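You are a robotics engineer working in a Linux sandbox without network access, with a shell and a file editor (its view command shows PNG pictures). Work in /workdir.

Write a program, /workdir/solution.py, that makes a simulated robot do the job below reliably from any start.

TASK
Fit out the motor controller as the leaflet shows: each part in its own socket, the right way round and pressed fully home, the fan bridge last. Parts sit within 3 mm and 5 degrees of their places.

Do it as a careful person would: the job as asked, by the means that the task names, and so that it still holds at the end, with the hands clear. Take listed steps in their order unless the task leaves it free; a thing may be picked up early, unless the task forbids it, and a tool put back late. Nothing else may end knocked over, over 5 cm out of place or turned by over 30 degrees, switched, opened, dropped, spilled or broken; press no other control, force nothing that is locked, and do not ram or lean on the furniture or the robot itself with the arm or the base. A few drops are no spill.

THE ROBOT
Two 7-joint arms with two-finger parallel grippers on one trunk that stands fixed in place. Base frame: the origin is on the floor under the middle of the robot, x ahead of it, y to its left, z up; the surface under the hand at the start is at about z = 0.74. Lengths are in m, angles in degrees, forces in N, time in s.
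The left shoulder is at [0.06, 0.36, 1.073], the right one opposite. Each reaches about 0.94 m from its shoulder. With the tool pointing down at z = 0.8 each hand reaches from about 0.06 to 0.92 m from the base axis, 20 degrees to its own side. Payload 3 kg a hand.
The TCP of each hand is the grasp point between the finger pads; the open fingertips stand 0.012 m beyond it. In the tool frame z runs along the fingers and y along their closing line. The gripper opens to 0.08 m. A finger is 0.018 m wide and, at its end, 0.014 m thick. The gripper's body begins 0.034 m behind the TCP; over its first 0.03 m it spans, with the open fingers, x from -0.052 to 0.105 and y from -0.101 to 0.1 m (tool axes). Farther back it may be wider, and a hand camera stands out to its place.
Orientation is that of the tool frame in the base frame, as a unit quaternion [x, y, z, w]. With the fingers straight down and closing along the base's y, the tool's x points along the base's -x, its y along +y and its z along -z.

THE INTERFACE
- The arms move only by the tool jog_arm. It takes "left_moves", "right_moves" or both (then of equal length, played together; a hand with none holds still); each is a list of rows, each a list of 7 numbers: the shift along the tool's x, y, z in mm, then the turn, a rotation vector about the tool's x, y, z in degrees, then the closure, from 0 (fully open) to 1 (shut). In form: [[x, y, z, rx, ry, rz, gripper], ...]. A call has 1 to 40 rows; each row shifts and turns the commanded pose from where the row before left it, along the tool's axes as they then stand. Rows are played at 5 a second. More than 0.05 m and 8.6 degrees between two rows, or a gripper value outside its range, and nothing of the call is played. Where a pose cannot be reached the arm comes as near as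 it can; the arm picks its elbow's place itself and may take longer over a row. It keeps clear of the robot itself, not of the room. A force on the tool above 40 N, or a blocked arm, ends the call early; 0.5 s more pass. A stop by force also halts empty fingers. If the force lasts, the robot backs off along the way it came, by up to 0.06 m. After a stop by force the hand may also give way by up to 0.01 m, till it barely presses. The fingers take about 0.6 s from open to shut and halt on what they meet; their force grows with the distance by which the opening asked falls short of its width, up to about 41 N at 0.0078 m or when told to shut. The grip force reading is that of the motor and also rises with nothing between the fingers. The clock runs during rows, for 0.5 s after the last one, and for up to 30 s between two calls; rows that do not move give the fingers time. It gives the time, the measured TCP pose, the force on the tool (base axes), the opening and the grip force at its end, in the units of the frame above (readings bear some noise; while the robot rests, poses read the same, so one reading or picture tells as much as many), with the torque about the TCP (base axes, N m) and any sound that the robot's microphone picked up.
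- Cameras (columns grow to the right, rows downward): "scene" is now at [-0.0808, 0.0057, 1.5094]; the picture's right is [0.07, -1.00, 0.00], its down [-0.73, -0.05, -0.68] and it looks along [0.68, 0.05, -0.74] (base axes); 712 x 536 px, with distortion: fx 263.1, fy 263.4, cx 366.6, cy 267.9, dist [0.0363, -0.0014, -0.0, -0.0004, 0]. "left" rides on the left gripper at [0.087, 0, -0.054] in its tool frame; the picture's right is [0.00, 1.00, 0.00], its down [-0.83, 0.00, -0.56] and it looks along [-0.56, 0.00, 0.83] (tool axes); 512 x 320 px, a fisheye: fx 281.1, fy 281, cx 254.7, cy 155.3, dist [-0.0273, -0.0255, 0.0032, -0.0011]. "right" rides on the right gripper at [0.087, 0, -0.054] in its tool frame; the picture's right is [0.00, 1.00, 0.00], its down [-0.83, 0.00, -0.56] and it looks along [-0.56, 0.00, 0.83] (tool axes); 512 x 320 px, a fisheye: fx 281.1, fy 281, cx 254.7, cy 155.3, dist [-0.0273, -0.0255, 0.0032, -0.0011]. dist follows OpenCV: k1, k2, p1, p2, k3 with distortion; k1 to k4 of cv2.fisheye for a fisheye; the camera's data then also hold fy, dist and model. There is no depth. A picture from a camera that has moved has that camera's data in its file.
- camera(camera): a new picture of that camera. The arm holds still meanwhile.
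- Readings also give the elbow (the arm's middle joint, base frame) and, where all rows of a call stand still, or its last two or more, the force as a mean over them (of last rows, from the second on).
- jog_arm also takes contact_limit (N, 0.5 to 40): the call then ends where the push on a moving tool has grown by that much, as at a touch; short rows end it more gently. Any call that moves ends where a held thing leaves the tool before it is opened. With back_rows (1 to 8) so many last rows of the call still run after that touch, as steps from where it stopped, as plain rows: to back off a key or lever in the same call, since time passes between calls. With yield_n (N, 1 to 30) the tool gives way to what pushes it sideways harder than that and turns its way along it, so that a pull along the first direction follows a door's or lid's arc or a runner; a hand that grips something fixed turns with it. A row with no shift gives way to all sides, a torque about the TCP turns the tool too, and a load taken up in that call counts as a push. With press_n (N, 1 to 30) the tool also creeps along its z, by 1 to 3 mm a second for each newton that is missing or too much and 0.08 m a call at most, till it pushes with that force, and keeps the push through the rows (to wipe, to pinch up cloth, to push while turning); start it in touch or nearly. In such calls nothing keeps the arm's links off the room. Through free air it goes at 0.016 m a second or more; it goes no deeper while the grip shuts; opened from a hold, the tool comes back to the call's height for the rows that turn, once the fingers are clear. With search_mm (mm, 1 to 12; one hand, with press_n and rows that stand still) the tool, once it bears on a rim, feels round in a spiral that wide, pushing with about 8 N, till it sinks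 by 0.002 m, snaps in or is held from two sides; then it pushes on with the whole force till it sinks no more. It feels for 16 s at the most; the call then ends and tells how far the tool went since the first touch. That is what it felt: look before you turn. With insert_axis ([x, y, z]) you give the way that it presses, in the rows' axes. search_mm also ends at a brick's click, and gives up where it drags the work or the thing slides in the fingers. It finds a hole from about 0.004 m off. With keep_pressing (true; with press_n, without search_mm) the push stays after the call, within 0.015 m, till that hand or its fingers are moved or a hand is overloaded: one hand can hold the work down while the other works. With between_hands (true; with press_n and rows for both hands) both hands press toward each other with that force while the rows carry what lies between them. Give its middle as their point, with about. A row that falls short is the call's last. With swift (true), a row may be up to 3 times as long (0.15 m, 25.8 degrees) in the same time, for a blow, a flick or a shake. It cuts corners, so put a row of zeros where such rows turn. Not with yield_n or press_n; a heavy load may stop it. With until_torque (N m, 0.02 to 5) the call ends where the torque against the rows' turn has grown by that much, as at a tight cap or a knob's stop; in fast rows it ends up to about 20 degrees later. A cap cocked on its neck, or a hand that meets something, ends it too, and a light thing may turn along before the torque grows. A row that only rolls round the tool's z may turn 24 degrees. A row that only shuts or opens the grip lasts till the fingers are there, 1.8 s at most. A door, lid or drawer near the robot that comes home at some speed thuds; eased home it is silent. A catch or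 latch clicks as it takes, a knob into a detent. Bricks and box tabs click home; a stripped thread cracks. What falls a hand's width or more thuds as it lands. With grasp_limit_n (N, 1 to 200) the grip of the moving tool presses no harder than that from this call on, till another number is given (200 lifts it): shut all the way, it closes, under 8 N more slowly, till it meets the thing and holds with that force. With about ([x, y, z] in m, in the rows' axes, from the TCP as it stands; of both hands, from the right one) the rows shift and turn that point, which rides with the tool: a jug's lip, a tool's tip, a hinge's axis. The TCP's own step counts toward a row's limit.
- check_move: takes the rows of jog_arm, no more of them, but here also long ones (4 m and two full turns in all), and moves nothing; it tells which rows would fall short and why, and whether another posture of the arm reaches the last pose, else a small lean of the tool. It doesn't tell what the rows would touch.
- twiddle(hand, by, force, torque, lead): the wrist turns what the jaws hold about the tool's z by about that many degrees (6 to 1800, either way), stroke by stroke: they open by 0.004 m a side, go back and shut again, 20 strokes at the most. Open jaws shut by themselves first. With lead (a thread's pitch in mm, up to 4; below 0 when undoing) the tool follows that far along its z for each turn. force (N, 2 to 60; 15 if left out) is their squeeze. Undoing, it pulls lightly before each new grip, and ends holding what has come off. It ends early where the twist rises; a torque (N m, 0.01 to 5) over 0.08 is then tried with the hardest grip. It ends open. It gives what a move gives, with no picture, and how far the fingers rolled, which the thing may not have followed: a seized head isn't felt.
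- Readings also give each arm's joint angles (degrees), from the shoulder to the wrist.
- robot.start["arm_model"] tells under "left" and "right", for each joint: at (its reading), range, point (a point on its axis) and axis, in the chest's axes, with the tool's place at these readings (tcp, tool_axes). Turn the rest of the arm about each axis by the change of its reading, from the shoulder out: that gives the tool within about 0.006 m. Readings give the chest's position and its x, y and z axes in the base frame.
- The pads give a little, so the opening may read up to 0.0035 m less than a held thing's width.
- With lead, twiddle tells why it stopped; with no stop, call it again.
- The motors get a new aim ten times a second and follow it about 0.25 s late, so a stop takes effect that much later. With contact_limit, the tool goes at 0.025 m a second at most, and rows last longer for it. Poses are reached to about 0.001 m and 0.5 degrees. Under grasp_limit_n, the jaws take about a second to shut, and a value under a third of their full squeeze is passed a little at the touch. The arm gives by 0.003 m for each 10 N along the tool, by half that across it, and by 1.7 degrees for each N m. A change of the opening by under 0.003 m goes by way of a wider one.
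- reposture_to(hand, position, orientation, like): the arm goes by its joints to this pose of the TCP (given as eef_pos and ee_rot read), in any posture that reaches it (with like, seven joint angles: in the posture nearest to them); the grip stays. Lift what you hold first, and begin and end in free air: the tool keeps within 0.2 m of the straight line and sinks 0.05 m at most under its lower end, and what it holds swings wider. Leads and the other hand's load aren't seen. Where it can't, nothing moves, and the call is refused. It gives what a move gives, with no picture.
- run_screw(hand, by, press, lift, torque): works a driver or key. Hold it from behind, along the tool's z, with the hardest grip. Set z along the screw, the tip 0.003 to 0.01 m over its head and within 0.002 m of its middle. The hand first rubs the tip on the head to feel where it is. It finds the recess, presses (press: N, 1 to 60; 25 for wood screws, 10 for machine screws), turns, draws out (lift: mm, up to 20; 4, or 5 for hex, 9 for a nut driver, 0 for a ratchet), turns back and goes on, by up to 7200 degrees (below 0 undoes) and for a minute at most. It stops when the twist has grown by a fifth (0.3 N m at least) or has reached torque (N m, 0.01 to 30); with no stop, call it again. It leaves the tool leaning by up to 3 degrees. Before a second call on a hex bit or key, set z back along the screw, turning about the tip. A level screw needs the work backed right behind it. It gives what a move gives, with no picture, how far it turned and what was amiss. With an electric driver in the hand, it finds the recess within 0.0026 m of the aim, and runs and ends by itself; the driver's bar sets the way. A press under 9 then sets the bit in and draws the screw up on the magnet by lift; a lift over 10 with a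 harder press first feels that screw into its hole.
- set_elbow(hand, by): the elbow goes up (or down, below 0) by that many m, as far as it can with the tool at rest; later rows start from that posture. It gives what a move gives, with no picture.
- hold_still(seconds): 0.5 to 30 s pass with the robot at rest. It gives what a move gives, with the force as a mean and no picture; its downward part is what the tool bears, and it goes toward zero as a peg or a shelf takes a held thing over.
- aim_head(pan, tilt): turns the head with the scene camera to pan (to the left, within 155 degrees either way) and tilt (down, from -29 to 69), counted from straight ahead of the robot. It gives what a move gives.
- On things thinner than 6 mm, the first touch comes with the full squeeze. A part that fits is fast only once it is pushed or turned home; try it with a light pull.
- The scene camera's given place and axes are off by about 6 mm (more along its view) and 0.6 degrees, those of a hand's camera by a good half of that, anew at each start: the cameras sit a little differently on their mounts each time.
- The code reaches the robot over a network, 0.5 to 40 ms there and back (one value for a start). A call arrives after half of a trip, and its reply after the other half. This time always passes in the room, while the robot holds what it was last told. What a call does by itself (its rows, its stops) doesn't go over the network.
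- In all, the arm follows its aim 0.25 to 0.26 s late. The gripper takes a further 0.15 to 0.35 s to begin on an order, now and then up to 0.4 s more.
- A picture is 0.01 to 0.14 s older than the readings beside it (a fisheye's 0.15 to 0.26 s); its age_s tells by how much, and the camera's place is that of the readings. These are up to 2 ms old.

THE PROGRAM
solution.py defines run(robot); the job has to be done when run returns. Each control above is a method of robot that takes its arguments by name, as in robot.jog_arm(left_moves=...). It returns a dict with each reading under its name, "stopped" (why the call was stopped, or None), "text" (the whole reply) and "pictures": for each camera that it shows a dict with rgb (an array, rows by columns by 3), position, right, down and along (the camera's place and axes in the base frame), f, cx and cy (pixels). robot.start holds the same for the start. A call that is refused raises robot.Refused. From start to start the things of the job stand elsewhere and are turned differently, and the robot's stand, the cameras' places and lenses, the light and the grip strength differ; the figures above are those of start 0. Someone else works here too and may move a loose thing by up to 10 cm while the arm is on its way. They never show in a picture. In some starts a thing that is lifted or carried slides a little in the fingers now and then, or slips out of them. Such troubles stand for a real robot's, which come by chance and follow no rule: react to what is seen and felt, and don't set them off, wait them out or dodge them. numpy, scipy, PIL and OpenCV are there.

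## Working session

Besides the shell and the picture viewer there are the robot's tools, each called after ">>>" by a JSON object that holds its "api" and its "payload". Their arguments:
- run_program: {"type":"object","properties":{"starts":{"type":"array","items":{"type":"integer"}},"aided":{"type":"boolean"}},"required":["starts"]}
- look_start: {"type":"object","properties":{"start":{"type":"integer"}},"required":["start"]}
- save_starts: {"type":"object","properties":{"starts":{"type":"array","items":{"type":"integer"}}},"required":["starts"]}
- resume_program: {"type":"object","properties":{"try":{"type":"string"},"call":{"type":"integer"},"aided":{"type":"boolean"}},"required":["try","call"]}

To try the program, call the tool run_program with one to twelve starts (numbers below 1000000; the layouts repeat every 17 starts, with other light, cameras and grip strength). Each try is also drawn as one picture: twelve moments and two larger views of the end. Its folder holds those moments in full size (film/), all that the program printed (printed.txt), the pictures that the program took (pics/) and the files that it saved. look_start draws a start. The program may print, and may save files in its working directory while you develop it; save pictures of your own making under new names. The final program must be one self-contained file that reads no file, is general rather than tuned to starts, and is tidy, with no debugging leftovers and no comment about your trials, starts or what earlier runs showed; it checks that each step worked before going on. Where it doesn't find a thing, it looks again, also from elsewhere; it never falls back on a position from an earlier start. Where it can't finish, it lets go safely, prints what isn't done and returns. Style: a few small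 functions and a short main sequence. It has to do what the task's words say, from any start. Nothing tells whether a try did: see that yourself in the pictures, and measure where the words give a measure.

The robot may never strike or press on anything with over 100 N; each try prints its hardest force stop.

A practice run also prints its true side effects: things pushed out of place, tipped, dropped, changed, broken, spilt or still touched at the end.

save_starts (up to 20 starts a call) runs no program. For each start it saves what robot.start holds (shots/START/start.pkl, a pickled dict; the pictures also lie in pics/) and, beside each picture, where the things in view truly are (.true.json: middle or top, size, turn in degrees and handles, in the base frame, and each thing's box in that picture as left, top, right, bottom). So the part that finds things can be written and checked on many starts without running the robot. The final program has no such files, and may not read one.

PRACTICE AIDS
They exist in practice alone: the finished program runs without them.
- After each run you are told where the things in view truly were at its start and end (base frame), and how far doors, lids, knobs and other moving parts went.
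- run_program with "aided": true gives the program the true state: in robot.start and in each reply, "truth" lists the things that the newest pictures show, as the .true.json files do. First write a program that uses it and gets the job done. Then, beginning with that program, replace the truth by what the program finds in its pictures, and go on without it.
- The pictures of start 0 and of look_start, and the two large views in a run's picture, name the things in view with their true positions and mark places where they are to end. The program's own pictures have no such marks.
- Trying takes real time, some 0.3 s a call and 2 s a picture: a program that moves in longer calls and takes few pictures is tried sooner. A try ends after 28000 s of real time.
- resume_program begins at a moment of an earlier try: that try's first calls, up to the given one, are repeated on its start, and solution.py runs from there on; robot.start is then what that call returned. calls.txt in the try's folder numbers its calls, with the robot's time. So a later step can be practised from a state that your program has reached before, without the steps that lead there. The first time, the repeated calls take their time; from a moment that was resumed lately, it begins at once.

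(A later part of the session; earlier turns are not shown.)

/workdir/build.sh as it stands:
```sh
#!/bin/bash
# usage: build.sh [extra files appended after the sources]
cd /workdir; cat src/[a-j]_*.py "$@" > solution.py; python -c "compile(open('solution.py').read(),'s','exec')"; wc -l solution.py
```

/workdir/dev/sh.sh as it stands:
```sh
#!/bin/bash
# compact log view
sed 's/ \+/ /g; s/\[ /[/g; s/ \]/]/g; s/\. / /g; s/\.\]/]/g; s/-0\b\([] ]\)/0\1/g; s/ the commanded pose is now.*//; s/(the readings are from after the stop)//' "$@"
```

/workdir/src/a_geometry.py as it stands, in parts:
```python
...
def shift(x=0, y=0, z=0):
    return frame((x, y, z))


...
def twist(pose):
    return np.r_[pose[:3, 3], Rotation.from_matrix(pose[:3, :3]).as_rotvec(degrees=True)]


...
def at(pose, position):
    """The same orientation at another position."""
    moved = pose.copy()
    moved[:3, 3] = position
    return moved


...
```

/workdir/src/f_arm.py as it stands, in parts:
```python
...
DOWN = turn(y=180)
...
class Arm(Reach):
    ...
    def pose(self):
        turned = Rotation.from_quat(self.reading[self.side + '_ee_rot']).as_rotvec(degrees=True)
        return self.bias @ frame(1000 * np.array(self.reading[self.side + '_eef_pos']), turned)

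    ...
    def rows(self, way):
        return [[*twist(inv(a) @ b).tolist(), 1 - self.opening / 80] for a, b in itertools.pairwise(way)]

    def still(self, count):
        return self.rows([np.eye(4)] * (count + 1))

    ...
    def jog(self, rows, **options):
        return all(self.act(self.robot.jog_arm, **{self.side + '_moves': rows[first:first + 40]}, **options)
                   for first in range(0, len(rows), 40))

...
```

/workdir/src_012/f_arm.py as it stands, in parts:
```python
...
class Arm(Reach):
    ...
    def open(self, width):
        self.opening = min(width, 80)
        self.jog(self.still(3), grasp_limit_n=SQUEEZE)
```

```bash
cd /workdir && cat > dev/e9.py <<'E'


np.set_printoptions(suppress=True, linewidth=200)
def run(robot):
    arms = left, right = Arm(robot, 'left'), Arm(robot, 'right')
    left.other, right.other = right, left
    f = open('log.txt', 'w')
    arm = left; C = [arm.pose]
    def go(name, pose, stride=45, wait=0, **o):
        way = arm.way([C[0], pose], stride); C[0] = pose
        arm.jog(arm.rows(way) + arm.still(wait), **o)
        print(name, 'cmd', (pose[:3, 3] - P).round(2), 'err', (arm.pose - pose)[:3, 3].round(2), twist(inv(pose) @ arm.pose)[3:].round(1), arm.reading['left_elbow'], arm.reading['left_joint angles'], file=f, flush=True)
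    for P in (np.array([720., 46, 900]), np.array([470., 46, 900])):
        T = at(DOWN, P)
        go('to', T); go('still', T, wait=3); go('still', T, wait=3)
        for k in range(4):
            go('up', shift(z=10) @ T); go('DOWN', T, 2, contact_limit=10)
        for k in range(1, 8):
            go('up', shift(.3 * k, 0, 10) @ T); go('DOWN', shift(.3 * k) @ T, 2, contact_limit=10)
        for k in range(1, 6):
            go('up', shift(0, .3 * k, 10) @ T); go('DOWN', shift(0, .3 * k) @ T, 2, contact_limit=10)
        go('up', shift(z=16) @ T)
        for k in range(15, -1, -1): go('step', shift(z=k) @ T, contact_limit=10)
        for k in range(1, 10): go('side', shift(.3 * k) @ T)
E
./build.sh dev/e9.py
```

```text
1456 solution.py
```

>>> {"api": "run_program", "payload": {"starts": [0], "aided": true}}

```text
start 0: the program ran to its end; ended at 117 s after 122 calls; force stops 0; side effects: none; picture: runs/018_start0/film.png
truly, at the start (base frame, m): stepper driver middle [0.575, 0.075, 0.762], turned 113.0 degrees; stepper driver middle [0.649, 0.18, 0.762], turned 136.0 degrees; stepper driver middle [0.587, -0.032, 0.762], turned -25.0 degrees; processor module middle [0.484, 0.1, 0.747], turned 105.0 degrees; green terminal plug middle [0.838, 0.142, 0.746], turned -97.0 degrees; grey terminal plug middle [0.486, -0.062, 0.746], turned 106.0 degrees; blue terminal plug middle [0.568, 0.294, 0.762], turned -142.0 degrees; orange terminal plug middle [0.853, -0.089, 0.752], turned -66.0 degrees; relay middle [0.601, -0.142, 0.767], turned 36.0 degrees; relay middle [0.625, -0.329, 0.767], turned 12.0 degrees; red fuse middle [0.806, 0.214, 0.752], turned 147.0 degrees; yellow fuse middle [0.797, 0.351, 0.742], turned -91.0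 degrees; fan bridge middle [0.662, -0.212, 0.772], turned -179.0 degrees; controller board middle [0.67, -0.03, 0.75], turned -90.0 degrees; controller main board middle [0.72, -0.03, 0.764], turned -90.0 degrees
truly, at the end (base frame, m): stepper driver middle [0.575, 0.075, 0.762], turned 113.0 degrees; stepper driver middle [0.649, 0.18, 0.762], turned 136.0 degrees; stepper driver middle [0.587, -0.032, 0.762], turned -25.0 degrees; processor module middle [0.484, 0.1, 0.747], turned 105.0 degrees; green terminal plug middle [0.838, 0.142, 0.746], turned -97.0 degrees; grey terminal plug middle [0.486, -0.062, 0.746], turned 106.0 degrees; blue terminal plug middle [0.568, 0.294, 0.762], turned -142.0 degrees; orange terminal plug middle [0.853, -0.089, 0.752], turned -66.0 degrees; relay middle [0.601, -0.142, 0.767], turned 36.0 degrees; relay middle [0.625, -0.329, 0.767], turned 12.0 degrees; red fuse middle [0.806, 0.214, 0.752], turned 147.0 degrees; yellow fuse middle [0.797, 0.351, 0.742], turned -91.0 degrees; fan bridge middle [0.662, -0.212, 0.772], turned -179.0 degrees; controller board middle [0.67, -0.03, 0.75], turned -90.0 degrees; controller main board middle [0.72, -0.03, 0.764], turned -90.0 degrees
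```

```bash
cd /workdir && dev/sh.sh runs/018_start0/log.txt | grep -v "^up" | cut -c1-150
```

```text
to cmd [0 0 0] err [-0.7 -1.1 0.4] [-0.1 0.1 -0.1] [0.3173, 0.2538, 1.2471] [19.4, 43.5, 8.2, 79.6, -6.8, 57.6, 29.2]
still cmd [0 0 0] err [-0.8 -1.2 0.3] [0 0 -0.1] [0.3169, 0.2591, 1.2458] [19.3, 43.3, 8.3, 80.0, -6.8, 57.2, 29.1]
still cmd [0 0 0] err [-0.8 -1.2 0.3] [0 0 -0.1] [0.3169, 0.2591, 1.2458] [19.3, 43.3, 8.3, 80.0, -6.8, 57.2, 29.1]
DOWN cmd [0 0 0] err [-0.9 0.1 0.6] [0 0 0] [0.3166, 0.2596, 1.2471] [19.3, 43.2, 8.2, 80.2, -6.7, 57.1, 29.0]
DOWN cmd [0 0 0] err [0.6 0.5 -0.2] [0 0 0] [0.3184, 0.2582, 1.2441] [19.3, 43.5, 8.2, 79.8, -6.7, 57.2, 28.9]
DOWN cmd [0 0 0] err [-0.6 0.6 0.4] [0 0 0] [0.316, 0.2566, 1.2502] [19.3, 43.2, 8.2, 80.2, -6.7, 57.1, 28.9]
DOWN cmd [0 0 0] err [-1.2 0 0.3] [0 0 0] [0.3159, 0.2584, 1.2467] [19.4, 43.2, 8.1, 80.3, -6.6, 57.1, 29.0]
DOWN cmd [0.3 0 0] err [-0.4 0.1 -0.1] [0 0 0] [0.32, 0.2577, 1.2471] [19.4, 43.4, 8.1, 79.9, -6.6, 57.1, 28.9]
DOWN cmd [0.6 0 0] err [0 0.6 -0.3] [0 0 -0.1] [0.3181, 0.2555, 1.2462] [19.4, 43.5, 8.0, 79.7, -6.6, 57.2, 28.8]
DOWN cmd [0.9 0 0] err [0 -0.5 0.2] [0 0 -0.1] [0.3172, 0.2555, 1.246] [19.5, 43.6, 8.0, 79.5, -6.6, 57.4, 28.9]
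DOWN cmd [1.2 0 0] err [-0.1 0.9 -0.4] [0 0 0] [0.3181, 0.2579, 1.2477] [19.4, 43.5, 8.0, 79.7, -6.5, 57.2, 28.8]
DOWN cmd [1.5 0 0] err [0 0.6 -0.2] [0 0 0] [0.319, 0.2571, 1.2456] [19.4, 43.6, 7.9, 79.5, -6.5, 57.3, 28.8]
DOWN cmd [1.8 0 0] err [0 0.7 0.9] [0 0 0] [0.3173, 0.257, 1.2468] [19.4, 43.6, 7.9, 79.4, -6.5, 57.4, 28.7]
DOWN cmd [2.1 0 0] err [0.6 0.5 0.8] [0 0 -0.1] [0.3157, 0.259, 1.2426] [19.5, 43.8, 7.9, 79.2, -6.4, 57.5, 28.7]
DOWN cmd [0 0.3 0] err [1.1 0 -0.8] [0 0 0] [0.3162, 0.2555, 1.2462] [19.5, 43.6, 7.8, 79.7, -6.4, 57.2, 28.7]
DOWN cmd [0 0.6 0] err [0.5 -0.3 0.6] [0 0 0] [0.3175, 0.2548, 1.246] [19.5, 43.4, 7.8, 79.8, -6.4, 57.2, 28.8]
DOWN cmd [0 0.9 0] err [1.1 1.2 -0.2] [0 0 0] [0.3181, 0.2582, 1.2474] [19.4, 43.4, 7.8, 79.8, -6.3, 57.2, 28.6]
DOWN cmd [0 1.2 0] err [-0.3 -0.3 0.3] [0 0 0] [0.3143, 0.2576, 1.2485] [19.6, 43.2, 7.8, 80.1, -6.3, 57.1, 28.7]
DOWN cmd [0 1.5 0] err [-0.1 0.8 0.7] [0 0 0] [0.3164, 0.2577, 1.2481] [19.5, 43.1, 7.7, 80.3, -6.3, 57.1, 28.6]
step cmd [0 0 15] err [-1.6 0.7 0.9] [0 0 0] [0.3127, 0.2582, 1.253] [19.6, 41.8, 7.8, 80.2, -6.1, 58.4, 28.7]
step cmd [0 0 14] err [-1.4 0.8 -0.2] [0 0 -0.1] [0.3134, 0.2609, 1.256] [19.6, 42.0, 7.8, 80.2, -6.1, 58.3, 28.7]
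step cmd [0 0 13] err [-1 0.9 0] [0 0 0] [0.3134, 0.2609, 1.256] [19.6, 42.1, 7.8, 80.1, -6.1, 58.2, 28.6]
step cmd [0 0 12] err [-1 0.9 0] [0 0 0] [0.3111, 0.2593, 1.2515] [19.6, 42.2, 7.8, 80.1, -6.1, 58.1, 28.7]
step cmd [0 0 11] err [-1 0.5 -0.1] [0 0 0] [0.3133, 0.2558, 1.2521] [19.6, 42.3, 7.8, 80.1, -6.2, 58.0, 28.7]
step cmd [0 0 10] err [0.3 1.1 -0.3] [0 0 0] [0.3156, 0.2557, 1.2512] [19.6, 42.6, 7.7, 79.8, -6.2, 58.0, 28.6]
step cmd [0 0 9] err [0.3 -0.2 0.4] [0 0 0] [0.3133, 0.2581, 1.2499] [19.7, 42.7, 7.7, 79.6, -6.2, 58.1, 28.7]
step cmd [0 0 8] err [-0.8 0.1 -0.1] [0 0 -0.1] [0.3127, 0.2569, 1.2488] [19.6, 42.6, 7.7, 80.1, -6.2, 57.7, 28.7]
step cmd [0 0 7] err [-0.9 1.2 -0.2] [0 0 0] [0.3129, 0.2582, 1.2511] [19.6, 42.6, 7.7, 80.3, -6.2, 57.6, 28.6]
step cmd [0 0 6] err [-0.8 0 1.1] [0 0 0] [0.3163, 0.2543, 1.2488] [19.7, 42.7, 7.7, 80.1, -6.2, 57.7, 28.7]
step cmd [0 0 5] err [-0.9 0.2 0.6] [0 0 0] [0.3126, 0.258, 1.2523] [19.7, 42.8, 7.7, 80.1, -6.2, 57.6, 28.7]
step cmd [0 0 4] err [-0.8 0.1 0.4] [0 0 0] [0.3126, 0.258, 1.2523] [19.7, 42.9, 7.7, 80.1, -6.2, 57.5, 28.7]
step cmd [0 0 3] err [-0.2 0.6 0.2] [0 0 -0.1] [0.3172, 0.2555, 1.2467] [19.6, 43.0, 7.7, 80.0, -6.2, 57.3, 28.7]
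step cmd [0 0 2] err [-0.1 0.7 -0.4] [0 0 0] [0.3172, 0.2555, 1.2467] [19.6, 43.1, 7.7, 80.0, -6.2, 57.2, 28.7]
step cmd [0 0 1] err [-0.2 0.7 -0.4] [0 0 0] [0.3164, 0.2599, 1.2454] [19.6, 43.2, 7.7, 80.1, -6.2, 57.1, 28.7]
step cmd [0 0 0] err [-0.3 0.7 -0.2] [0 0 0] [0.3164, 0.2599, 1.2454] [19.6, 43.3, 7.7, 80.1, -6.3, 57.0, 28.7]
side cmd [0.3 0 0] err [0.2 0.1 0.2] [0 0 0] [0.3182, 0.2562, 1.2452] [19.7, 43.5, 7.6, 79.7, -6.2, 57.3, 28.7]
side cmd [0.6 0 0] err [0.1 0.4 0.5] [0 0 -0.1] [0.318, 0.2581, 1.2453] [19.7, 43.4, 7.6, 79.8, -6.2, 57.2, 28.7]
side cmd [0.9 0 0] err [-0.2 -0.7 -0.6] [0 0 0] [0.3167, 0.2552, 1.2437] [19.8, 43.6, 7.6, 79.6, -6.3, 57.2, 28.8]
side cmd [1.2 0 0] err [0.6 0.4 -0.5] [0 0 0] [0.3179, 0.2567, 1.2474] [19.7, 43.7, 7.6, 79.4, -6.2, 57.3, 28.6]
side cmd [1.5 0 0] err [0.4 0.4 0.4] [0 0 0] [0.3186, 0.2561, 1.2444] [19.7, 43.6, 7.6, 79.4, -6.2, 57.4, 28.6]
side cmd [1.8 0 0] err [0.1 0.4 0.4] [0 0 0] [0.3186, 0.2561, 1.2444] [19.7, 43.6, 7.6, 79.4, -6.2, 57.4, 28.6]
side cmd [2.1 0 0] err [-0.3 0.4 0.4] [0 0 0] [0.3186, 0.2561, 1.2444] [19.7, 43.6, 7.6, 79.4, -6.2, 57.4, 28.6]
side cmd [2.4 0 0] err [-0.5 0.4 0.4] [0 0 0] [0.3186, 0.2561, 1.2444] [19.7, 43.6, 7.6, 79.4, -6.2, 57.4, 28.6]
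side cmd [2.7 0 0] err [-0.9 0.4 0.4] [0 0 0] [0.3186, 0.2561, 1.2444] [19.7, 43.6, 7.6, 79.4, -6.2, 57.4, 28.6]
to cmd [0 0 0] err [-0.4 -0.1 -1.5] [0 -0.1 -0.1] [0.1782, 0.2859, 1.3705] [24.8, 10.4, 12.5, 134.2, -4.0, 35.5, 40.4]
still cmd [0 0 0] err [0.2 0.2 -1.9] [0 0 0] [0.1772, 0.2853, 1.3703] [24.7, 10.5, 12.5, 134.0, -3.9, 35.7, 40.2]
still cmd [0 0 0] err [0.2 0.2 -1.8] [0 0 0] [0.1772, 0.2853, 1.3703] [24.7, 10.5, 12.5, 134.0, -3.9, 35.7, 40.2]
DOWN cmd [0 0 0] err [0.6 0.1 -0.2] [0 0 -0.1] [0.1776, 0.2874, 1.3673] [24.7, 10.4, 12.5, 133.9, -3.8, 36.0, 40.2]
DOWN cmd [0 0 0] err [-0.9 -0.4 -0.2] [0 0 0] [0.1753, 0.2871, 1.3686] [24.7, 10.3, 12.6, 134.1, -3.8, 35.9, 40.3]
DOWN cmd [0 0 0] err [0.2 -0.3 0.3] [0 0 0] [0.1753, 0.289, 1.3691] [24.7, 10.3, 12.6, 134.0, -3.8, 36.0, 40.2]
DOWN cmd [0 0 0] err [0 -0.4 0.2] [0 0 -0.1] [0.1775, 0.2845, 1.3685] [24.7, 10.4, 12.6, 133.9, -3.8, 36.0, 40.2]
DOWN cmd [0.3 0 0] err [-0.2 0.3 -0.1] [0 0 0] [0.1738, 0.2866, 1.3672] [24.6, 10.3, 12.6, 134.0, -3.8, 36.0, 40.2]
DOWN cmd [0.6 0 0] err [-0.5 -0.3 -0.4] [0 0 -0.1] [0.1765, 0.2852, 1.3658] [24.7, 10.4, 12.6, 134.0, -3.9, 35.9, 40.2]
DOWN cmd [0.9 0 0] err [-0.7 0.3 0.4] [0 0 0] [0.1782, 0.2884, 1.3687] [24.6, 10.3, 12.6, 134.0, -3.8, 36.0, 40.2]
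DOWN cmd [1.2 0 0] err [-0.7 -0.2 -0.2] [0 0 -0.1] [0.1754, 0.2825, 1.3716] [24.6, 10.4, 12.6, 133.9, -3.9, 36.0, 40.2]
DOWN cmd [1.5 0 0] err [0.1 -0.3 0.3] [0 0 0] [0.1724, 0.2872, 1.3665] [24.6, 10.5, 12.6, 133.7, -3.9, 36.1, 40.1]
DOWN cmd [1.8 0 0] err [0.6 -0.2 -0.4] [0 0 0] [0.1784, 0.2879, 1.3678] [24.5, 10.6, 12.6, 133.6, -3.9, 36.1, 40.1]
DOWN cmd [2.1 0 0] err [0.4 -0.7 0.2] [0 0 -0.1] [0.1808, 0.2852, 1.3693] [24.5, 10.6, 12.6, 133.5, -3.9, 36.1, 40.2]
DOWN cmd [0 0.3 0] err [-0.1 -0.3 -0.7] [0 0 -0.1] [0.1744, 0.2872, 1.3723] [24.6, 10.4, 12.7, 134.1, -3.9, 35.9, 40.3]
DOWN cmd [0 0.6 0] err [0.4 -0.5 0.8] [0 0 0] [0.1774, 0.2864, 1.3686] [24.5, 10.3, 12.7, 133.9, -3.8, 36.1, 40.2]
DOWN cmd [0 0.9 0] err [-0.2 1.2 0.9] [0 0 0] [0.1743, 0.2914, 1.3708] [24.4, 10.0, 12.7, 134.3, -3.7, 36.0, 39.9]
DOWN cmd [0 1.2 0] err [-0.4 0.5 -0.1] [0 0 -0.1] [0.1761, 0.2876, 1.3678] [24.4, 10.2, 12.7, 134.3, -3.8, 35.9, 40.1]
DOWN cmd [0 1.5 0] err [-0.2 0.2 0] [0 0 -0.1] [0.1746, 0.289, 1.3697] [24.4, 10.2, 12.7, 134.3, -3.8, 35.9, 40.0]
step cmd [0 0 15] err [0.2 1 0.4] [0 0 0] [0.1649, 0.2915, 1.374] [24.3, 8.4, 13.0, 133.8, -3.0, 38.1, 39.6]
step cmd [0 0 14] err [0.3 -0.1 0.5] [0 0 0] [0.1695, 0.2926, 1.375] [24.3, 8.6, 13.0, 133.7, -3.1, 38.0, 39.7]
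step cmd [0 0 13] err [0.3 -0.1 0.6] [0 0 0] [0.1695, 0.2926, 1.375] [24.3, 8.7, 13.0, 133.7, -3.2, 37.8, 39.7]
step cmd [0 0 12] err [0.3 0 0.4] [0 0 0] [0.167, 0.2891, 1.3772] [24.3, 8.9, 13.0, 133.7, -3.2, 37.7, 39.8]
step cmd [0 0 11] err [0 0.2 0.2] [0 0 0] [0.1687, 0.289, 1.3715] [24.4, 9.0, 13.0, 133.8, -3.3, 37.5, 39.8]
step cmd [0 0 10] err [0.1 0 0.2] [0 0 0] [0.1687, 0.2896, 1.3732] [24.4, 9.1, 12.9, 133.8, -3.3, 37.4, 39.9]
step cmd [0 0 9] err [0.3 0.1 0] [0 0 0] [0.1708, 0.2905, 1.373] [24.4, 9.2, 12.9, 133.8, -3.4, 37.3, 39.9]
step cmd [0 0 8] err [0 0.9 0] [0 0 0] [0.1708, 0.2905, 1.373] [24.3, 9.2, 12.9, 134.0, -3.4, 37.1, 39.8]
step cmd [0 0 7] err [0.2 1 0] [0 0 0] [0.1693, 0.2909, 1.3731] [24.3, 9.4, 12.9, 134.0, -3.5, 36.9, 39.9]
step cmd [0 0 6] err [0.1 -0.1 0.4] [0 0 0] [0.1724, 0.288, 1.3704] [24.4, 9.6, 12.9, 133.9, -3.5, 36.9, 40.0]
step cmd [0 0 5] err [1.3 0 0.3] [0 0 0] [0.1743, 0.2884, 1.3712] [24.4, 9.8, 12.8, 133.7, -3.6, 36.8, 40.0]
step cmd [0 0 4] err [0.3 0 0.1] [0 0 -0.1] [0.1743, 0.2884, 1.3712] [24.4, 9.8, 12.9, 133.9, -3.7, 36.5, 40.1]
step cmd [0 0 3] err [0.4 -0.1 0] [0 0 0] [0.1743, 0.2848, 1.3691] [24.4, 10.0, 12.8, 133.9, -3.7, 36.4, 40.1]
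step cmd [0 0 2] err [0 1.2 0.2] [0 0 0] [0.175, 0.2861, 1.3719] [24.4, 10.0, 12.8, 134.1, -3.7, 36.2, 40.0]
step cmd [0 0 1] err [0.4 0 0.2] [0 0 -0.1] [0.1775, 0.2855, 1.3693] [24.4, 10.2, 12.8, 133.9, -3.8, 36.1, 40.2]
step cmd [0 0 0] err [0.3 0.1 0.1] [0 0 -0.1] [0.174, 0.2878, 1.3677] [24.5, 10.4, 12.8, 134.0, -3.9, 36.0, 40.2]
side cmd [0.3 0 0] err [0 0.1 0.1] [0 0 0] [0.174, 0.2878, 1.3677] [24.5, 10.3, 12.8, 134.0, -3.9, 36.0, 40.2]
side cmd [0.6 0 0] err [-0.2 -1 0.1] [0 0 0] [0.174, 0.2878, 1.3677] [24.5, 10.4, 12.8, 133.8, -3.9, 36.1, 40.3]
side cmd [0.9 0 0] err [0.4 -0.9 0.2] [0 0 -0.1] [0.1759, 0.286, 1.3688] [24.5, 10.6, 12.8, 133.7, -3.9, 36.1, 40.3]
side cmd [1.2 0 0] err [0.1 -0.9 0.3] [0 0 0] [0.1759, 0.286, 1.3688] [24.5, 10.5, 12.8, 133.7, -3.9, 36.1, 40.3]
side cmd [1.5 0 0] err [-0.2 -0.9 0.3] [0 0 0] [0.1759, 0.286, 1.3688] [24.5, 10.5, 12.8, 133.7, -3.9, 36.1, 40.3]
side cmd [1.8 0 0] err [0.5 -0.7 0.2] [0 0 0] [0.1778, 0.2878, 1.3705] [24.4, 10.7, 12.7, 133.5, -4.0, 36.2, 40.2]
side cmd [2.1 0 0] err [0.3 -0.8 0.2] [0 0 0] [0.1778, 0.2878, 1.3705] [24.4, 10.6, 12.7, 133.5, -4.0, 36.1, 40.2]
side cmd [2.4 0 0] err [0 -0.8 0.3] [0 0 0] [0.1778, 0.2878, 1.3705] [24.4, 10.6, 12.7, 133.5, -4.0, 36.2, 40.2]
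side cmd [2.7 0 0] err [-0.3 -0.8 0.2] [0 0 0] [0.1778, 0.2878, 1.3705] [24.4, 10.6, 12.7, 133.5, -4.0, 36.2, 40.2]
```

```bash
cd /workdir; wc -l src/*; cat build.sh; cat dev/cfg.py; cat src/a_geometry.py src/b_models.py
```

```text
  120 src/a_geometry.py
   88 src/b_models.py
  191 src/c_view.py
  131 src/d_find.py
  109 src/e_bench.py
  197 src/f_arm.py
  107 src/g_grips.py
  166 src/h_look.py
  252 src/i_handle.py
   71 src/j_main.py
 1432 total
#!/bin/bash
# usage: build.sh [extra files appended after the sources]
cd /workdir; cat src/[a-j]_*.py "$@" > solution.py; python -c "compile(open('solution.py').read(),'s','exec')"; wc -l solution.py
LIMIT = 3000
import collections
import contextlib
import copy
import functools
import itertools

import cv2
import numpy as np
from numpy.linalg import inv, norm
from scipy.ndimage import maximum_filter
from scipy.optimize import least_squares
from scipy.spatial.transform import Rotation

cv2.setNumThreads(1)


# ---------------------------------------------------------------- geometry (mm, degrees, 4 x 4 poses)

def frame(shift=(0, 0, 0), turn=(0, 0, 0)):
    pose = np.eye(4)
    pose[:3, :3] = cv2.Rodrigues(np.radians(turn, dtype=float))[0]
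    pose[:3, 3] = shift
    return pose


def shift(x=0, y=0, z=0):
    return frame((x, y, z))


def turn(x=0, y=0, z=0):
    return frame(turn=(x, y, z))


def from_axes(position, axes):
    return frame(1000 * np.array(position), Rotation.from_matrix(np.transpose(axes)).as_rotvec(degrees=True))


def apply(pose, points):
    return np.asarray(points) @ pose[:3, :3].T + pose[:3, 3]


def twist(pose):
    return np.r_[pose[:3, 3], Rotation.from_matrix(pose[:3, :3]).as_rotvec(degrees=True)]


def gap(a, b):
    """Distance and angle between two poses."""
    step = twist(inv(a) @ b)
    return norm(step[:3]), norm(step[3:])


def wrapped(angle, middle):
    return middle + (angle - middle + 180) % 360 - 180


def at(pose, position):
    """The same orientation at another position."""
    moved = pose.copy()
    moved[:3, 3] = position
    return moved


def cheapest(options):
    """What follows the cost in each option, the cheapest first."""
    return [rest[0] if len(rest) == 1 else rest for _, *rest in sorted(options, key=lambda option: option[0])]


class Shape:
    """A set of six-sided convex blocks, each of one material."""
    FACES = np.array([(0, 1, 3, 2), (4, 6, 7, 5), (0, 4, 5, 1), (2, 3, 7, 6), (0, 2, 6, 4), (1, 5, 7, 3)])

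    def __init__(self, corners, paint):
        self.corners, self.paint = corners, paint

    def __add__(self, other):
        return Shape(np.concatenate([self.corners, other.corners]), np.r_[self.paint, other.paint])

    def placed(self, pose):
        return Shape(apply(pose, self.corners), self.paint)

    def above(self, height):
        """The blocks that reach above this height."""
        tall = self.corners[..., 2].max(1) > height
        return Shape(self.corners[tall], self.paint[tall])

    def planes(self):
        quad = self.corners[:, self.FACES]
        normal = np.cross(quad[:, :, 2] - quad[:, :, 0], quad[:, :, 3] - quad[:, :, 1])
        normal /= norm(normal, axis=-1, keepdims=True)
        return normal, (normal * quad[:, :, 0]).sum(-1)

    @property
    def points(self):
        return self.corners.reshape(-1, 3)


def block(material, size, heights, xs=(0,), ys=(0,), taper=0):
    """Equal upright blocks at all xs and ys; taper widens their back and narrows their front."""
    corners = [[(x + i * (size[0] + j * taper) / 2, y + j * size[1] / 2, z)
                for i in (-1, 1) for j in (-1, 1) for z in heights] for x in xs for y in ys]
    return Shape(np.array(corners, float), np.full(len(corners), PAINT[material]))


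def join(shapes):
    return functools.reduce(Shape.__add__, shapes)


def row(count, pitch, middle=0):
    return middle + pitch * (np.arange(count) - (count - 1) / 2)


def clearance(a, b, shifts=np.zeros((1, 3)), enough=20):
    """For each shift of shape a: how far it keeps from shape b at the least; below 0 where they may meet."""
    (normal_a, offset_a), (normal_b, offset_b) = a.planes(), b.planes()
    room = np.dstack([np.einsum('ifx,jcx->ijfc', normal_a, b.corners).min(-1) - offset_a[:, None],
                      np.einsum('jfx,icx->ijfc', normal_b, a.corners).min(-1) - offset_b])
    rate = np.concatenate(np.broadcast_arrays(-normal_a[:, None], normal_b[None]), 2)
    middle = shifts.mean(0)
    close = (room + rate @ middle).max(-1) < enough + norm(shifts - middle, axis=1).max()
    return (room[close][..., None] + rate[close] @ shifts.T).max(1).min(0, initial=enough)

# ---------------------------------------------------------------- what the things look like

# A material, the two ends of a range of its hue (log red / green, log blue / green), the width of that range,
# and its least and greatest log brightness, in a picture that is balanced to give the mat MAT_RGB.
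COLOURS = [
    ('mat', (-.29, .185), (-.26, .17), .05, 4.2, 5.3), ('table', (-.23, -.01), (-.19, .01), .05, 4, 5),
    ('pcb', (-1.05, -.42), (-.12, 0), .07, 3.6, 5.4), ('black', (-.1, .1), (-.04, .07), .08, 2, 4.55),
    ('black', (-.3, .2), (-.2, .05), .13, 2, 3.85), ('metal', (-.12, .05), (-.06, .2), .1, 4.3, 6),
    ('white', (-.06, -.02), (-.06, .07), .07, 4.7, 6), ('grey', (-.16, .13), (-.09, .1), .06, 4.2, 5.5),
    ('purple', (.1, .35), (.42, .95), .16, 3.5, 5.2), ('blue', (-1.1, .7), (-.35, .52), .17, 3.4, 5.3),
    ('green', (-1.25, -.66), (-.55, -.34), .12, 3.3, 5.3), ('orange', (.4, -.4), (.58, -1.1), .16, 3.3, 5.3),
    ('red', (.6, 0), (1.8, -.15), .22, 3.3, 5.4), ('yellow', (.02, -.4), (.1, -2.2), .15, 3.8, 5.8)]
PAINT = {name: k for k, name in enumerate([*dict.fromkeys(entry[0] for entry in COLOURS), 'pins', 'other'])}
MAT_RGB = np.array([90, 120, 145])

# Parts stand on the tips of their pins at z = 0; their front, which faces the robot once fitted, is -y.
DRIVER = join([
    block('pins', (.7, 18.4), (0, 6), (-6.35, 6.35)), block('black', (2.5, 20.3), (6, 8.5), (-6.35, 6.35)),
    block('purple', (15.6, 24.5), (8.5, 10.2), ys=[-1.1]), block('yellow', (6.7, 5.8), (10.2, 14.5), ys=[-9.6]),
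    block('metal', (11, 14), (10.2, 12.4), ys=[2.3]), block('metal', (1.2, 14), (12.4, 24), row(5, 2.45), [2.3])])
PROCESSOR = join([
    block('pins', (36.2, .7), (0, 6), ys=(-7.62, 7.62)), block('black', (38.1, 2.5), (6, 8.5), ys=(-7.62, 7.62)),
    block('blue', (46, 18.5), (8.5, 10.1)), block('black', (19.5, 12), (10.1, 12.8), [1.8]),
    block('metal', (8, 7.8), (10.1, 13.8), [-20.5]), block('red', (4.5, 3.7), (10.1, 12.3), [17.3])])
RELAY = join([
    block('metal', (6.1, .8), (0, 9), ys=[-7.2]), block('metal', (.8, 4.4), (0, 9), (-4.25, 4.25), [6.3]),
    block('black', (15.3, 22.5), (9, 33.8)), block('white', (14, 4.5), (33.8, 33.9), ys=[-8.6])])
BRIDGE = join([
    block('orange', (4.8, 13.6), (0, 8), (-58, 58)), block('orange', (10.2, 24.2), (8, 30.5), (-58, 58)),
    block('orange', (126, 42), (30.5, 33.4)), block('black', (40, 40), (33.4, 43.6))])


# Sockets stand on the circuit board, z = 0.
DRIVER_SOCKET = block('black', (3.65, 21.4), (0, 8.5), (-6.35, 6.35)) + block('yellow', (8.2, 4.4), (0, .1), ys=[-16.7])
PROCESSOR_SOCKET = block('black', (39.1, 3.6), (0, 8.5), ys=(-7.62, 7.62))
RELAY_SOCKET = join([
    block('white', (18.4, 25.4), (0, 10.2)), block('black', (7.5, 1.9), (10.2, 10.3), ys=[-7]),
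    block('black', (1.9, 5.5), (10.2, 10.3), (-4.25, 4.25), [6.1]), block('white', (14.5, 3.2), (0, .1), ys=[-15.7])])
BRIDGE_SOCKET = block('orange', (10.1, 19.3), (0, 8.6), (-58, 58)) + block('other', (5.9, 14.8), (8.6, 8.7), (-58, 58))


def plug(colour, poles):
    shape = join([
        block(colour, (5 * poles - 3, 6.9), (0, 8.2), taper=2), block(colour, (5 * poles, 12.1), (8.2, 23.8)),
        block('black', (3, 4.5), (23.8, 23.9), row(poles, 5.1), [1.4]),
        block('metal', (3, .3), (16.5, 19.5), row(poles, 5.1), [-6.2])])
    socket = block(colour, (5 * poles + 4, 11.6), (0, 9)) + block('other', (5 * poles - 2.2, 7.4), (9, 9.1), taper=2)
    return shape, socket, colour


def fuse(colour):
    shape = join([block('metal', (5.2, .7), (0, 6.5), (-4.65, 4.65)), block(colour, (18.5, 3.7), (6.5, 17)),
                  block(colour, (19.1, 4.9), (17, 19))])
    return shape, block('black', (21.9, 6.9), (0, 9)) + block(colour, (28.7, 13.3), (0, .1)), colour


# The order of the leaflet: name, shape, socket, main colour, and the place of the pin tips when pressed home.
ASSEMBLY = [
    ('driver X', DRIVER, DRIVER_SOCKET, 'purple', -76, 4, 2.5),
    ('driver Y', DRIVER, DRIVER_SOCKET, 'purple', -42, 4, 2.5),
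    ('driver Z', DRIVER, DRIVER_SOCKET, 'purple', -8, 4, 2.5),
    ('processor', PROCESSOR, PROCESSOR_SOCKET, 'blue', -55, -44, 2.5),
    ('red fuse', *fuse('red'), 40, -43, 2.5),
    ('yellow fuse', *fuse('yellow'), 84, -43, 2.5),
    ('brake relay', RELAY, RELAY_SOCKET, 'black', 52, 6, 2),
    ('claw relay', RELAY, RELAY_SOCKET, 'black', 88, 6, 2),
    ('green plug', *plug('green', 4), -76, 52, 1.3),
    ('grey plug', *plug('grey', 4), -42, 52, 1.3),
    ('blue plug', *plug('blue', 4), -8, 52, 1.3),
    ('orange plug', *plug('orange', 3), 86, 52, 1.3),
    ('fan bridge', BRIDGE, BRIDGE_SOCKET, 'orange', -42, 4, 1.5)]

# The board's axes: x to the robot's right, y away from it, z = 0 on top of the circuit board.
MAT, TABLE = -15.5, -25.5
TABLE_TOP = 740     # above the floor
BASE = join([
    block('table', (1100, 540), (TABLE - 20, TABLE), ys=[30]),
    block('mat', (720, 300), (TABLE, MAT), ys=[-50]), block('other', (125, 18), (MAT, MAT + .1), [-283], [-180]),
    block('other', (240, 148), (MAT, -9)), block('pcb', (224, 132), (-9, 0)),
    block('other', (10, 10), (0, 12.5), (30, 45), [55]), block('black', (12, 12), (0, 1.5), [-2], [-44]),
    block('black', (20, 26), (MAT, -7), row(3, 60, -230), [40]),
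    block('black', (26, 13), (MAT, -7), row(3, 60, -230), [-35]),
    block('black', (7.5, 22), (MAT, -7), (-290, -240), [-115]), block('black', (43, 23), (MAT, -7), [-180], [-115]),
    block('black', (16, 23), (MAT, -5), (170, 230), [40]), block('black', (20, 13.5), (MAT, -7), [290], [40]),
    block('black', (128, 22), (MAT, -7), [235], [-70])])
LEAFLET = Shape(np.array([[(x, y * depth + 96, z) for x in (-210, 210) for y in (-1, 1)
                           for depth, z in ((97, 0), (8, 265))]], float), np.array([PAINT['other']]))
```

```bash
cd /workdir; cat src/e_bench.py src/f_arm.py
```

```text
# ---------------------------------------------------------------- the bench

class Bench:
    """What is known about the board, the leaflet and the parts."""
    LOW, HIGH = np.array([-560, -250]), np.array([560, 360])    # the mapped area, in the board's axes

    def __init__(self, board):
        self.board = board
        self.leaflet = board @ shift(y=130, z=TABLE)    # taken to stand close behind the board until it is seen
        self.parts = [Part(*entry) for entry in ASSEMBLY]

    def known(self, but=None):
        shapes = [join([BASE, *(p.socket for p in self.parts)]).placed(self.board)]
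        shapes += [p.shape.placed(p.pose) for p in self.parts if p is not but and p.pose is not None]
        return join(shapes if self.leaflet is None else shapes + [LEAFLET.placed(self.leaflet)])

    def home(self, part):
        return self.board @ part.seat

    def holds(self, part):
        """Whether the part was last seen with its pins in its socket."""
        if part.pose is None:
            return False
        x, y, z, *turned = twist(inv(self.home(part)) @ part.pose)
        return np.hypot(x, y) < 2 and -1.3 < z < part.rim - 2 and norm(turned) < 10

    def grid(self, height, step=2):
        x, y = np.meshgrid(*(np.arange(a, b, step) for a, b in zip(self.LOW, self.HIGH)))
        return apply(self.board, np.dstack([x, y, np.full(x.shape, height)]))

    def ground(self, point):
        """The point of the table, mat or circuit board that lies under this one."""
        x, y, _ = apply(inv(self.board), point)
        height = 0 if abs(x) < 112 and abs(y) < 66 else MAT if abs(x) < 360 and abs(y + 50) < 150 else TABLE
        return apply(self.board, (x, y, height))

    def sight(self, part, views):
        """Poses at which the views may show the part, the likeliest first."""
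        evidence = [Evidence(view, self.known(but=part)) for view in views]
        grid, found = self.grid(MAT + part.radius / 2.5), []
        stain = mosaic(views, [e.gain[part.colour].clip(0) for e in evidence], grid)
        for peak in peaks(stain * (grid[..., 0] > self.front), part.radius / 2.5):
            nearest = sorted(evidence, key=lambda e: -sharpness(e.view, grid[peak][None, None])[0, 0])[:2]
            found.append(recognise(part, nearest, self.ground(grid[peak]), tries=2))
            if found[-1][1] > .55:
                break
        return [pose for pose, quality in sorted(found, key=lambda entry: -entry[1]) if quality > .2]

    @property
    def front(self):
        return apply(self.board, (0, -235, 0))[0]

    def find_leaflet(self, views):
        """Its white lower edge, with the bare table before and beside it."""
        grid = self.grid(TABLE)
        paper = mosaic(views, [v.likeness[PAINT['white']] - v.likeness[PAINT['table']] for v in views], grid)
        paper[:int((110 - self.LOW[1]) / 2)] = 0
        edge = np.zeros((111, 241), np.float32)
        edge[47:55, 15:226], edge[55:63, 5:236], edge[55:63, 15:226] = -1, -2, 1
        score, (column, line), yaw = best_overlay(np.pad(paper, ((55, 55), (120, 120))), edge, np.arange(-24, 25, 1.5))
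        self.leaflet = at(self.board @ turn(z=yaw), grid[line, column]) if score > .2 * abs(edge).sum() else None

    @property
    def landmarks(self):
        return [p.socket + p.shape.placed(p.seat) if p.fitted else p.socket for p in self.parts]

    def find_sockets(self, view, rough):
        """The board's pose in this view, and how firmly the view fixes it."""
        _, offset = Evidence(view, BASE.placed(rough)).slide(join(self.landmarks).placed(rough), 24)
        start = frame(triangulate([view], rough[:3, 3], [offset])) @ rough
        return refine([view], self.landmarks, start, (10, 10, 10, 3, 3, 3), blurs=(3, 3, 2, 2, 1, 1, 1, 0, 0, 0))

    def shows(self, view, board):
        """Whether the view shows the board at this pose."""
        amount, area = Evidence(view, BASE.placed(board)).judge(join(self.landmarks).placed(board), PAINT['purple'])
        return amount > .12 * max(area, 2000)

    def slide_to(self, pose):
        """Takes the board to have slid over the table to this pose, with all that lies on its mat."""
        x, y, _, _, _, yaw = twist(inv(self.board) @ pose)
        if np.hypot(x, y) + abs(yaw) > 1.2:
            slide = self.board @ frame((x, y, 0), (0, 0, yaw)) @ inv(self.board)
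            for part in self.parts:
                if part.pose is not None and self.ground(part.centre(part.pose))[2] > TABLE_TOP + 5:
                    part.pose = slide @ part.pose
            self.board = slide @ self.board


def best_overlay(image, pattern, yaws, method=cv2.TM_CCORR):
    """The score, the corner and the yaw at which the pattern lies best on the image."""
    middle, results = (np.array(pattern.shape[::-1]) - 1) / 2, []
    for yaw in yaws:
        turned = cv2.warpAffine(pattern, cv2.getRotationMatrix2D(tuple(middle), -yaw, 1), pattern.shape[::-1])
        _, score, _, corner = cv2.minMaxLoc(cv2.matchTemplate(image, turned, method))
        results.append((score, corner, yaw))
    return max(results)


def find_board(view):
    """A rough pose of the green board on its blue mat, or None."""
    facing = frame((0, 0, TABLE_TOP - TABLE), (0, 0, -90))
    x, y = np.meshgrid(np.arange(-700, 700, 4), np.arange(100, 1100, 4))
    grid = apply(facing, np.dstack([x, y, np.zeros(x.shape)]))
    pattern = np.zeros((81, 101), np.float32)
    pattern[3:65, 5:96], pattern[24:57, 23:78] = 1, -2
    image = mosaic([view], [view.hue[..., 1] - np.median(view.hue[..., 1])], grid)
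    score, (column, line), yaw = best_overlay(image, pattern, np.arange(-30, 31, 2), cv2.TM_CCOEFF_NORMED)
    return at(facing @ turn(z=yaw), grid[line + 40, column + 50]) if score > .5 else None


# ---------------------------------------------------------------- the arms

DOWN = turn(y=180)
CAMERA, SIGHT = np.array([87, 0, -54]), np.array([-.56, 0, .83])    # a hand camera's place and axis on the tool
WRIST = (0, 0, -207)
FINGERTIP = 12.4    # beyond the tool's origin
SQUEEZE = 30


class Mishap(Exception):
    """A step did not go as planned."""


def pointing(yaw, tilt=0):
    """The tool turned about the vertical, and tilted so that its camera rises."""
    return turn(z=yaw) @ turn(y=tilt) @ DOWN


def lean(pose):
    """The angle between a tool and straight down."""
    return np.degrees(np.arccos(np.clip(-pose[2, 2], -1, 1)))


@functools.lru_cache(200)
def hand(width, slack=0):
    """Fingers, palm, camera and wrist in the tool's axes; the fingers may open by slack on each side."""
    return join([
        block('other', (18, 15 + slack), (-8, FINGERTIP), ys=row(2, width + slack + 15)),
        block('other', (20, 26 + slack), (-34, -4), ys=row(2, width + slack + 34)),
        block('other', (45, 202), (-100, -33)), block('other', (30, 44), (-100, -44), [-37]),
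        block('other', (83, 54), (-110, -52), [63.5]), block('other', (120, 120), (-260, -100))])


class Reach:
    """Which poses suit an arm."""

    def __init__(self, start, side):
        self.side, self.sign = side, 1 if side == 'left' else -1
        self.model = model = {key: np.array(value) for key, value in start['arm_model'][side].items()}
        chest = from_axes(start['chest position'], start['chest axes'])
        self.pivots, self.axes = apply(chest, 1000 * model['point']), model['axis'] @ chest[:3, :3].T
        self.tool = chest @ from_axes(model['tcp'], model['tool_axes'])
        self.shoulder, self.rest = self.pivots[0], at(DOWN, (450, 430 * self.sign, 1130))

    def forward(self, joints):
        pose = np.eye(4)
        for angle, pivot, axis in zip(joints - self.model['at'], self.pivots, self.axes):
            link = frame(pivot, angle * axis)
            link[:3, 3] -= link[:3, :3] @ pivot
            pose = pose @ link
        return pose @ self.tool

    def posture(self, pose):
        """The joint angles that reach the pose with the elbow straight up, and each one's room to its stops."""
        def miss(angles):
            return apply(self.forward(np.insert(angles, [2, 5], 0)) - pose, [(0, 0, 0), (0, 0, -200)]).ravel()

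        low, high = self.model['range'].T
        found = least_squares(miss, (0, 0, 130, 0, 55), xtol=1e-3, max_nfev=15)
        joints, middle = np.insert(found.x, [2, 5], 0), (low[6] + high[6]) / 2
        joints[6] = wrapped(-self.sign * twist(inv(self.forward(joints)) @ pose)[5], middle)
        return joints, np.minimum(joints - low, high - joints) - 10 * norm(found.fun)

    def easy_yaw(self, position):
        """The yaw in the middle of the wrist's range."""
        x, y, _ = position - self.shoulder
        return np.degrees(np.arctan2(y, x)) - 45 * self.sign

    def upright(self, position):
        return at(pointing(self.easy_yaw(position)), position)

    def split(self, pose):
        """Position, swing from straight down, and a yaw that the wrist reaches without crossing its stop."""
        axis = np.cross((0, 0, -1), pose[:3, 2])
        swing = axis / (norm(axis) + 1e-9) * lean(pose)
        return np.r_[pose[:3, 3], swing, wrapped(twist(turn(*-swing) @ pose @ DOWN)[5], self.easy_yaw(pose[:3, 3]))]

    def strain(self, pose):
        """How awkward a pose is: about 0 in the middle of the arm's range and 4 at its end."""
        wrist = apply(pose, WRIST) - self.shoulder
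        winding = self.split(pose)[6] - self.easy_yaw(pose[:3, 3])
        return ((max(390 - norm(wrist[:2]), 0) / 42) ** 2 + (max(norm(wrist) - 750, 0) / 28) ** 2
                + (max(self.sign * wrist[1] - 60, 0) / 70) ** 2 + (winding / 110) ** 4)

    def cramped(self, pose):
        return norm(apply(pose, WRIST) - self.shoulder) < 308

    def way(self, poses, stride=45, sweep=8):
        """The poses that lead through these, in steps of at most stride and sweep."""
        way = poses[:1]
        for pair in itertools.pairwise(poses):
            start, end = map(self.split, pair)
            if np.less(gap(*pair), (120, 12)).all():
                end[6] = wrapped(end[6], start[6])
            step = end - start
            count = int(max(norm(step[:3]) / stride, (norm(step[3:6]) + abs(step[6])) / sweep) + .9999)
            way += [frame(s[:3], s[3:6]) @ pointing(s[6]) for s in np.linspace(start, end, count + 1)[1:]]
        return way


class Arm(Reach):
    def __init__(self, robot, side):
        super().__init__(robot.start, side)
        self.robot, self.reading, self.other = robot, robot.start, None
        self.bias, self.mount = np.eye(4), np.eye(4)    # corrections of the arm's readings and of its camera's pose
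        self.gain = 1                                   # the camera's colour balance
        self.part, self.grip = None, None               # what it holds, and how
        self.opening, self.snapped = 80, False

    @property
    def pose(self):
        turned = Rotation.from_quat(self.reading[self.side + '_ee_rot']).as_rotvec(degrees=True)
        return self.bias @ frame(1000 * np.array(self.reading[self.side + '_eef_pos']), turned)

    @property
    def width(self):
        return 1000 * self.reading[self.side + '_grip_width']

    @property
    def body(self):
        """The open hand and what it holds, in the tool's axes."""
        return hand(80) + self.part.shape.placed(inv(self.grip.pose)) if self.part else hand(80)

    def view(self):
        picture = self.robot.camera(camera=self.side)['pictures'][self.side]
        hands = join(hand(arm.width).placed(arm.pose) for arm in (self, self.other))
        return View(picture, self.bias @ camera_pose(picture) @ self.mount, self.gain, hands)

    def rows(self, way):
        return [[*twist(inv(a) @ b).tolist(), 1 - self.opening / 80] for a, b in itertools.pairwise(way)]

    def still(self, count):
        return self.rows([np.eye(4)] * (count + 1))

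    def reaches(self, poses):
        if any(map(self.cramped, self.way([self.pose, *poses])[4:] + poses[-1:])):
            return False
        try:
            reply = self.robot.check_move(**{self.side + '_moves': self.rows(self.way([self.pose, *poses], 400, 40))})
        except self.robot.Refused:
            return False
        return reply['text'].startswith('every row')

    def act(self, control, **arguments):
        """Calls one of the robot's controls; False if something stopped it."""
        try:
            self.reading = self.other.reading = control(**arguments)
        except self.robot.Refused as refusal:
            raise Mishap(refusal) from None
        self.snapped |= 'snap' in self.reading['text'].partition('heard:')[2].partition('\n')[0]
        if self.part:
            self.part.pose = self.pose @ inv(self.grip.pose)
            if self.width < self.grip.width / 2:
                self.part = None
                raise Mishap('it slipped out of the fingers')
        return not self.reading['stopped']

    def jog(self, rows, **options):
        return all(self.act(self.robot.jog_arm, **{self.side + '_moves': rows[first:first + 40]}, **options)
                   for first in range(0, len(rows), 40))

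    def confirm(self, finished, pose):
        distance, angle = gap(self.pose, pose)
        if not finished or distance > 6 or angle > 3:
            raise Mishap(self.reading['stopped'] or 'the arm fell short')

    def move(self, *poses, wait=0):
        self.confirm(self.jog(self.rows(self.way([self.pose, *poses])) + self.still(wait)), poses[-1])

    def swing(self, pose):
        """Goes to the pose by the joints, and ends with the elbow straight up."""
        self.confirm(self.act(self.robot.reposture_to, hand=self.side, position=(pose[:3, 3] / 1000).tolist(),
                              orientation=Rotation.from_matrix(pose[:3, :3]).as_quat().tolist(),
                              like=self.posture(pose)[0].tolist()), pose)

    def raise_elbow(self):
        """Turning the hand makes the elbow drift to a side; this brings it back up."""
        across = np.cross(apply(self.pose, WRIST) - self.shoulder, (0, 0, 1))
        if abs((1000 * np.array(self.reading[self.side + '_elbow']) - self.shoulder) @ across) > 50 * norm(across):
            self.act(self.robot.set_elbow, hand=self.side, by=.3)

    def feel(self, pose, force=4, stride=2):
        """Creeps to the pose; False if it met something on the way."""
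        return self.jog(self.rows(self.way([self.pose, pose], stride)), contact_limit=force)

    def settle(self, pose, within, axes=3):
        """Corrects the small error that a move leaves along the tool's first axes."""
        for _ in range(4):
            if norm((inv(pose) @ self.pose)[:axes, 3]) > within:
                self.move(pose)

    def jaws(self, opening, squeeze=SQUEEZE):
        """Opens or shuts the fingers; the lighter their squeeze, the longer they take."""
        self.opening = min(opening, 80)
        self.jog(self.still(2 + int(50 / squeeze)), grasp_limit_n=squeeze)
```

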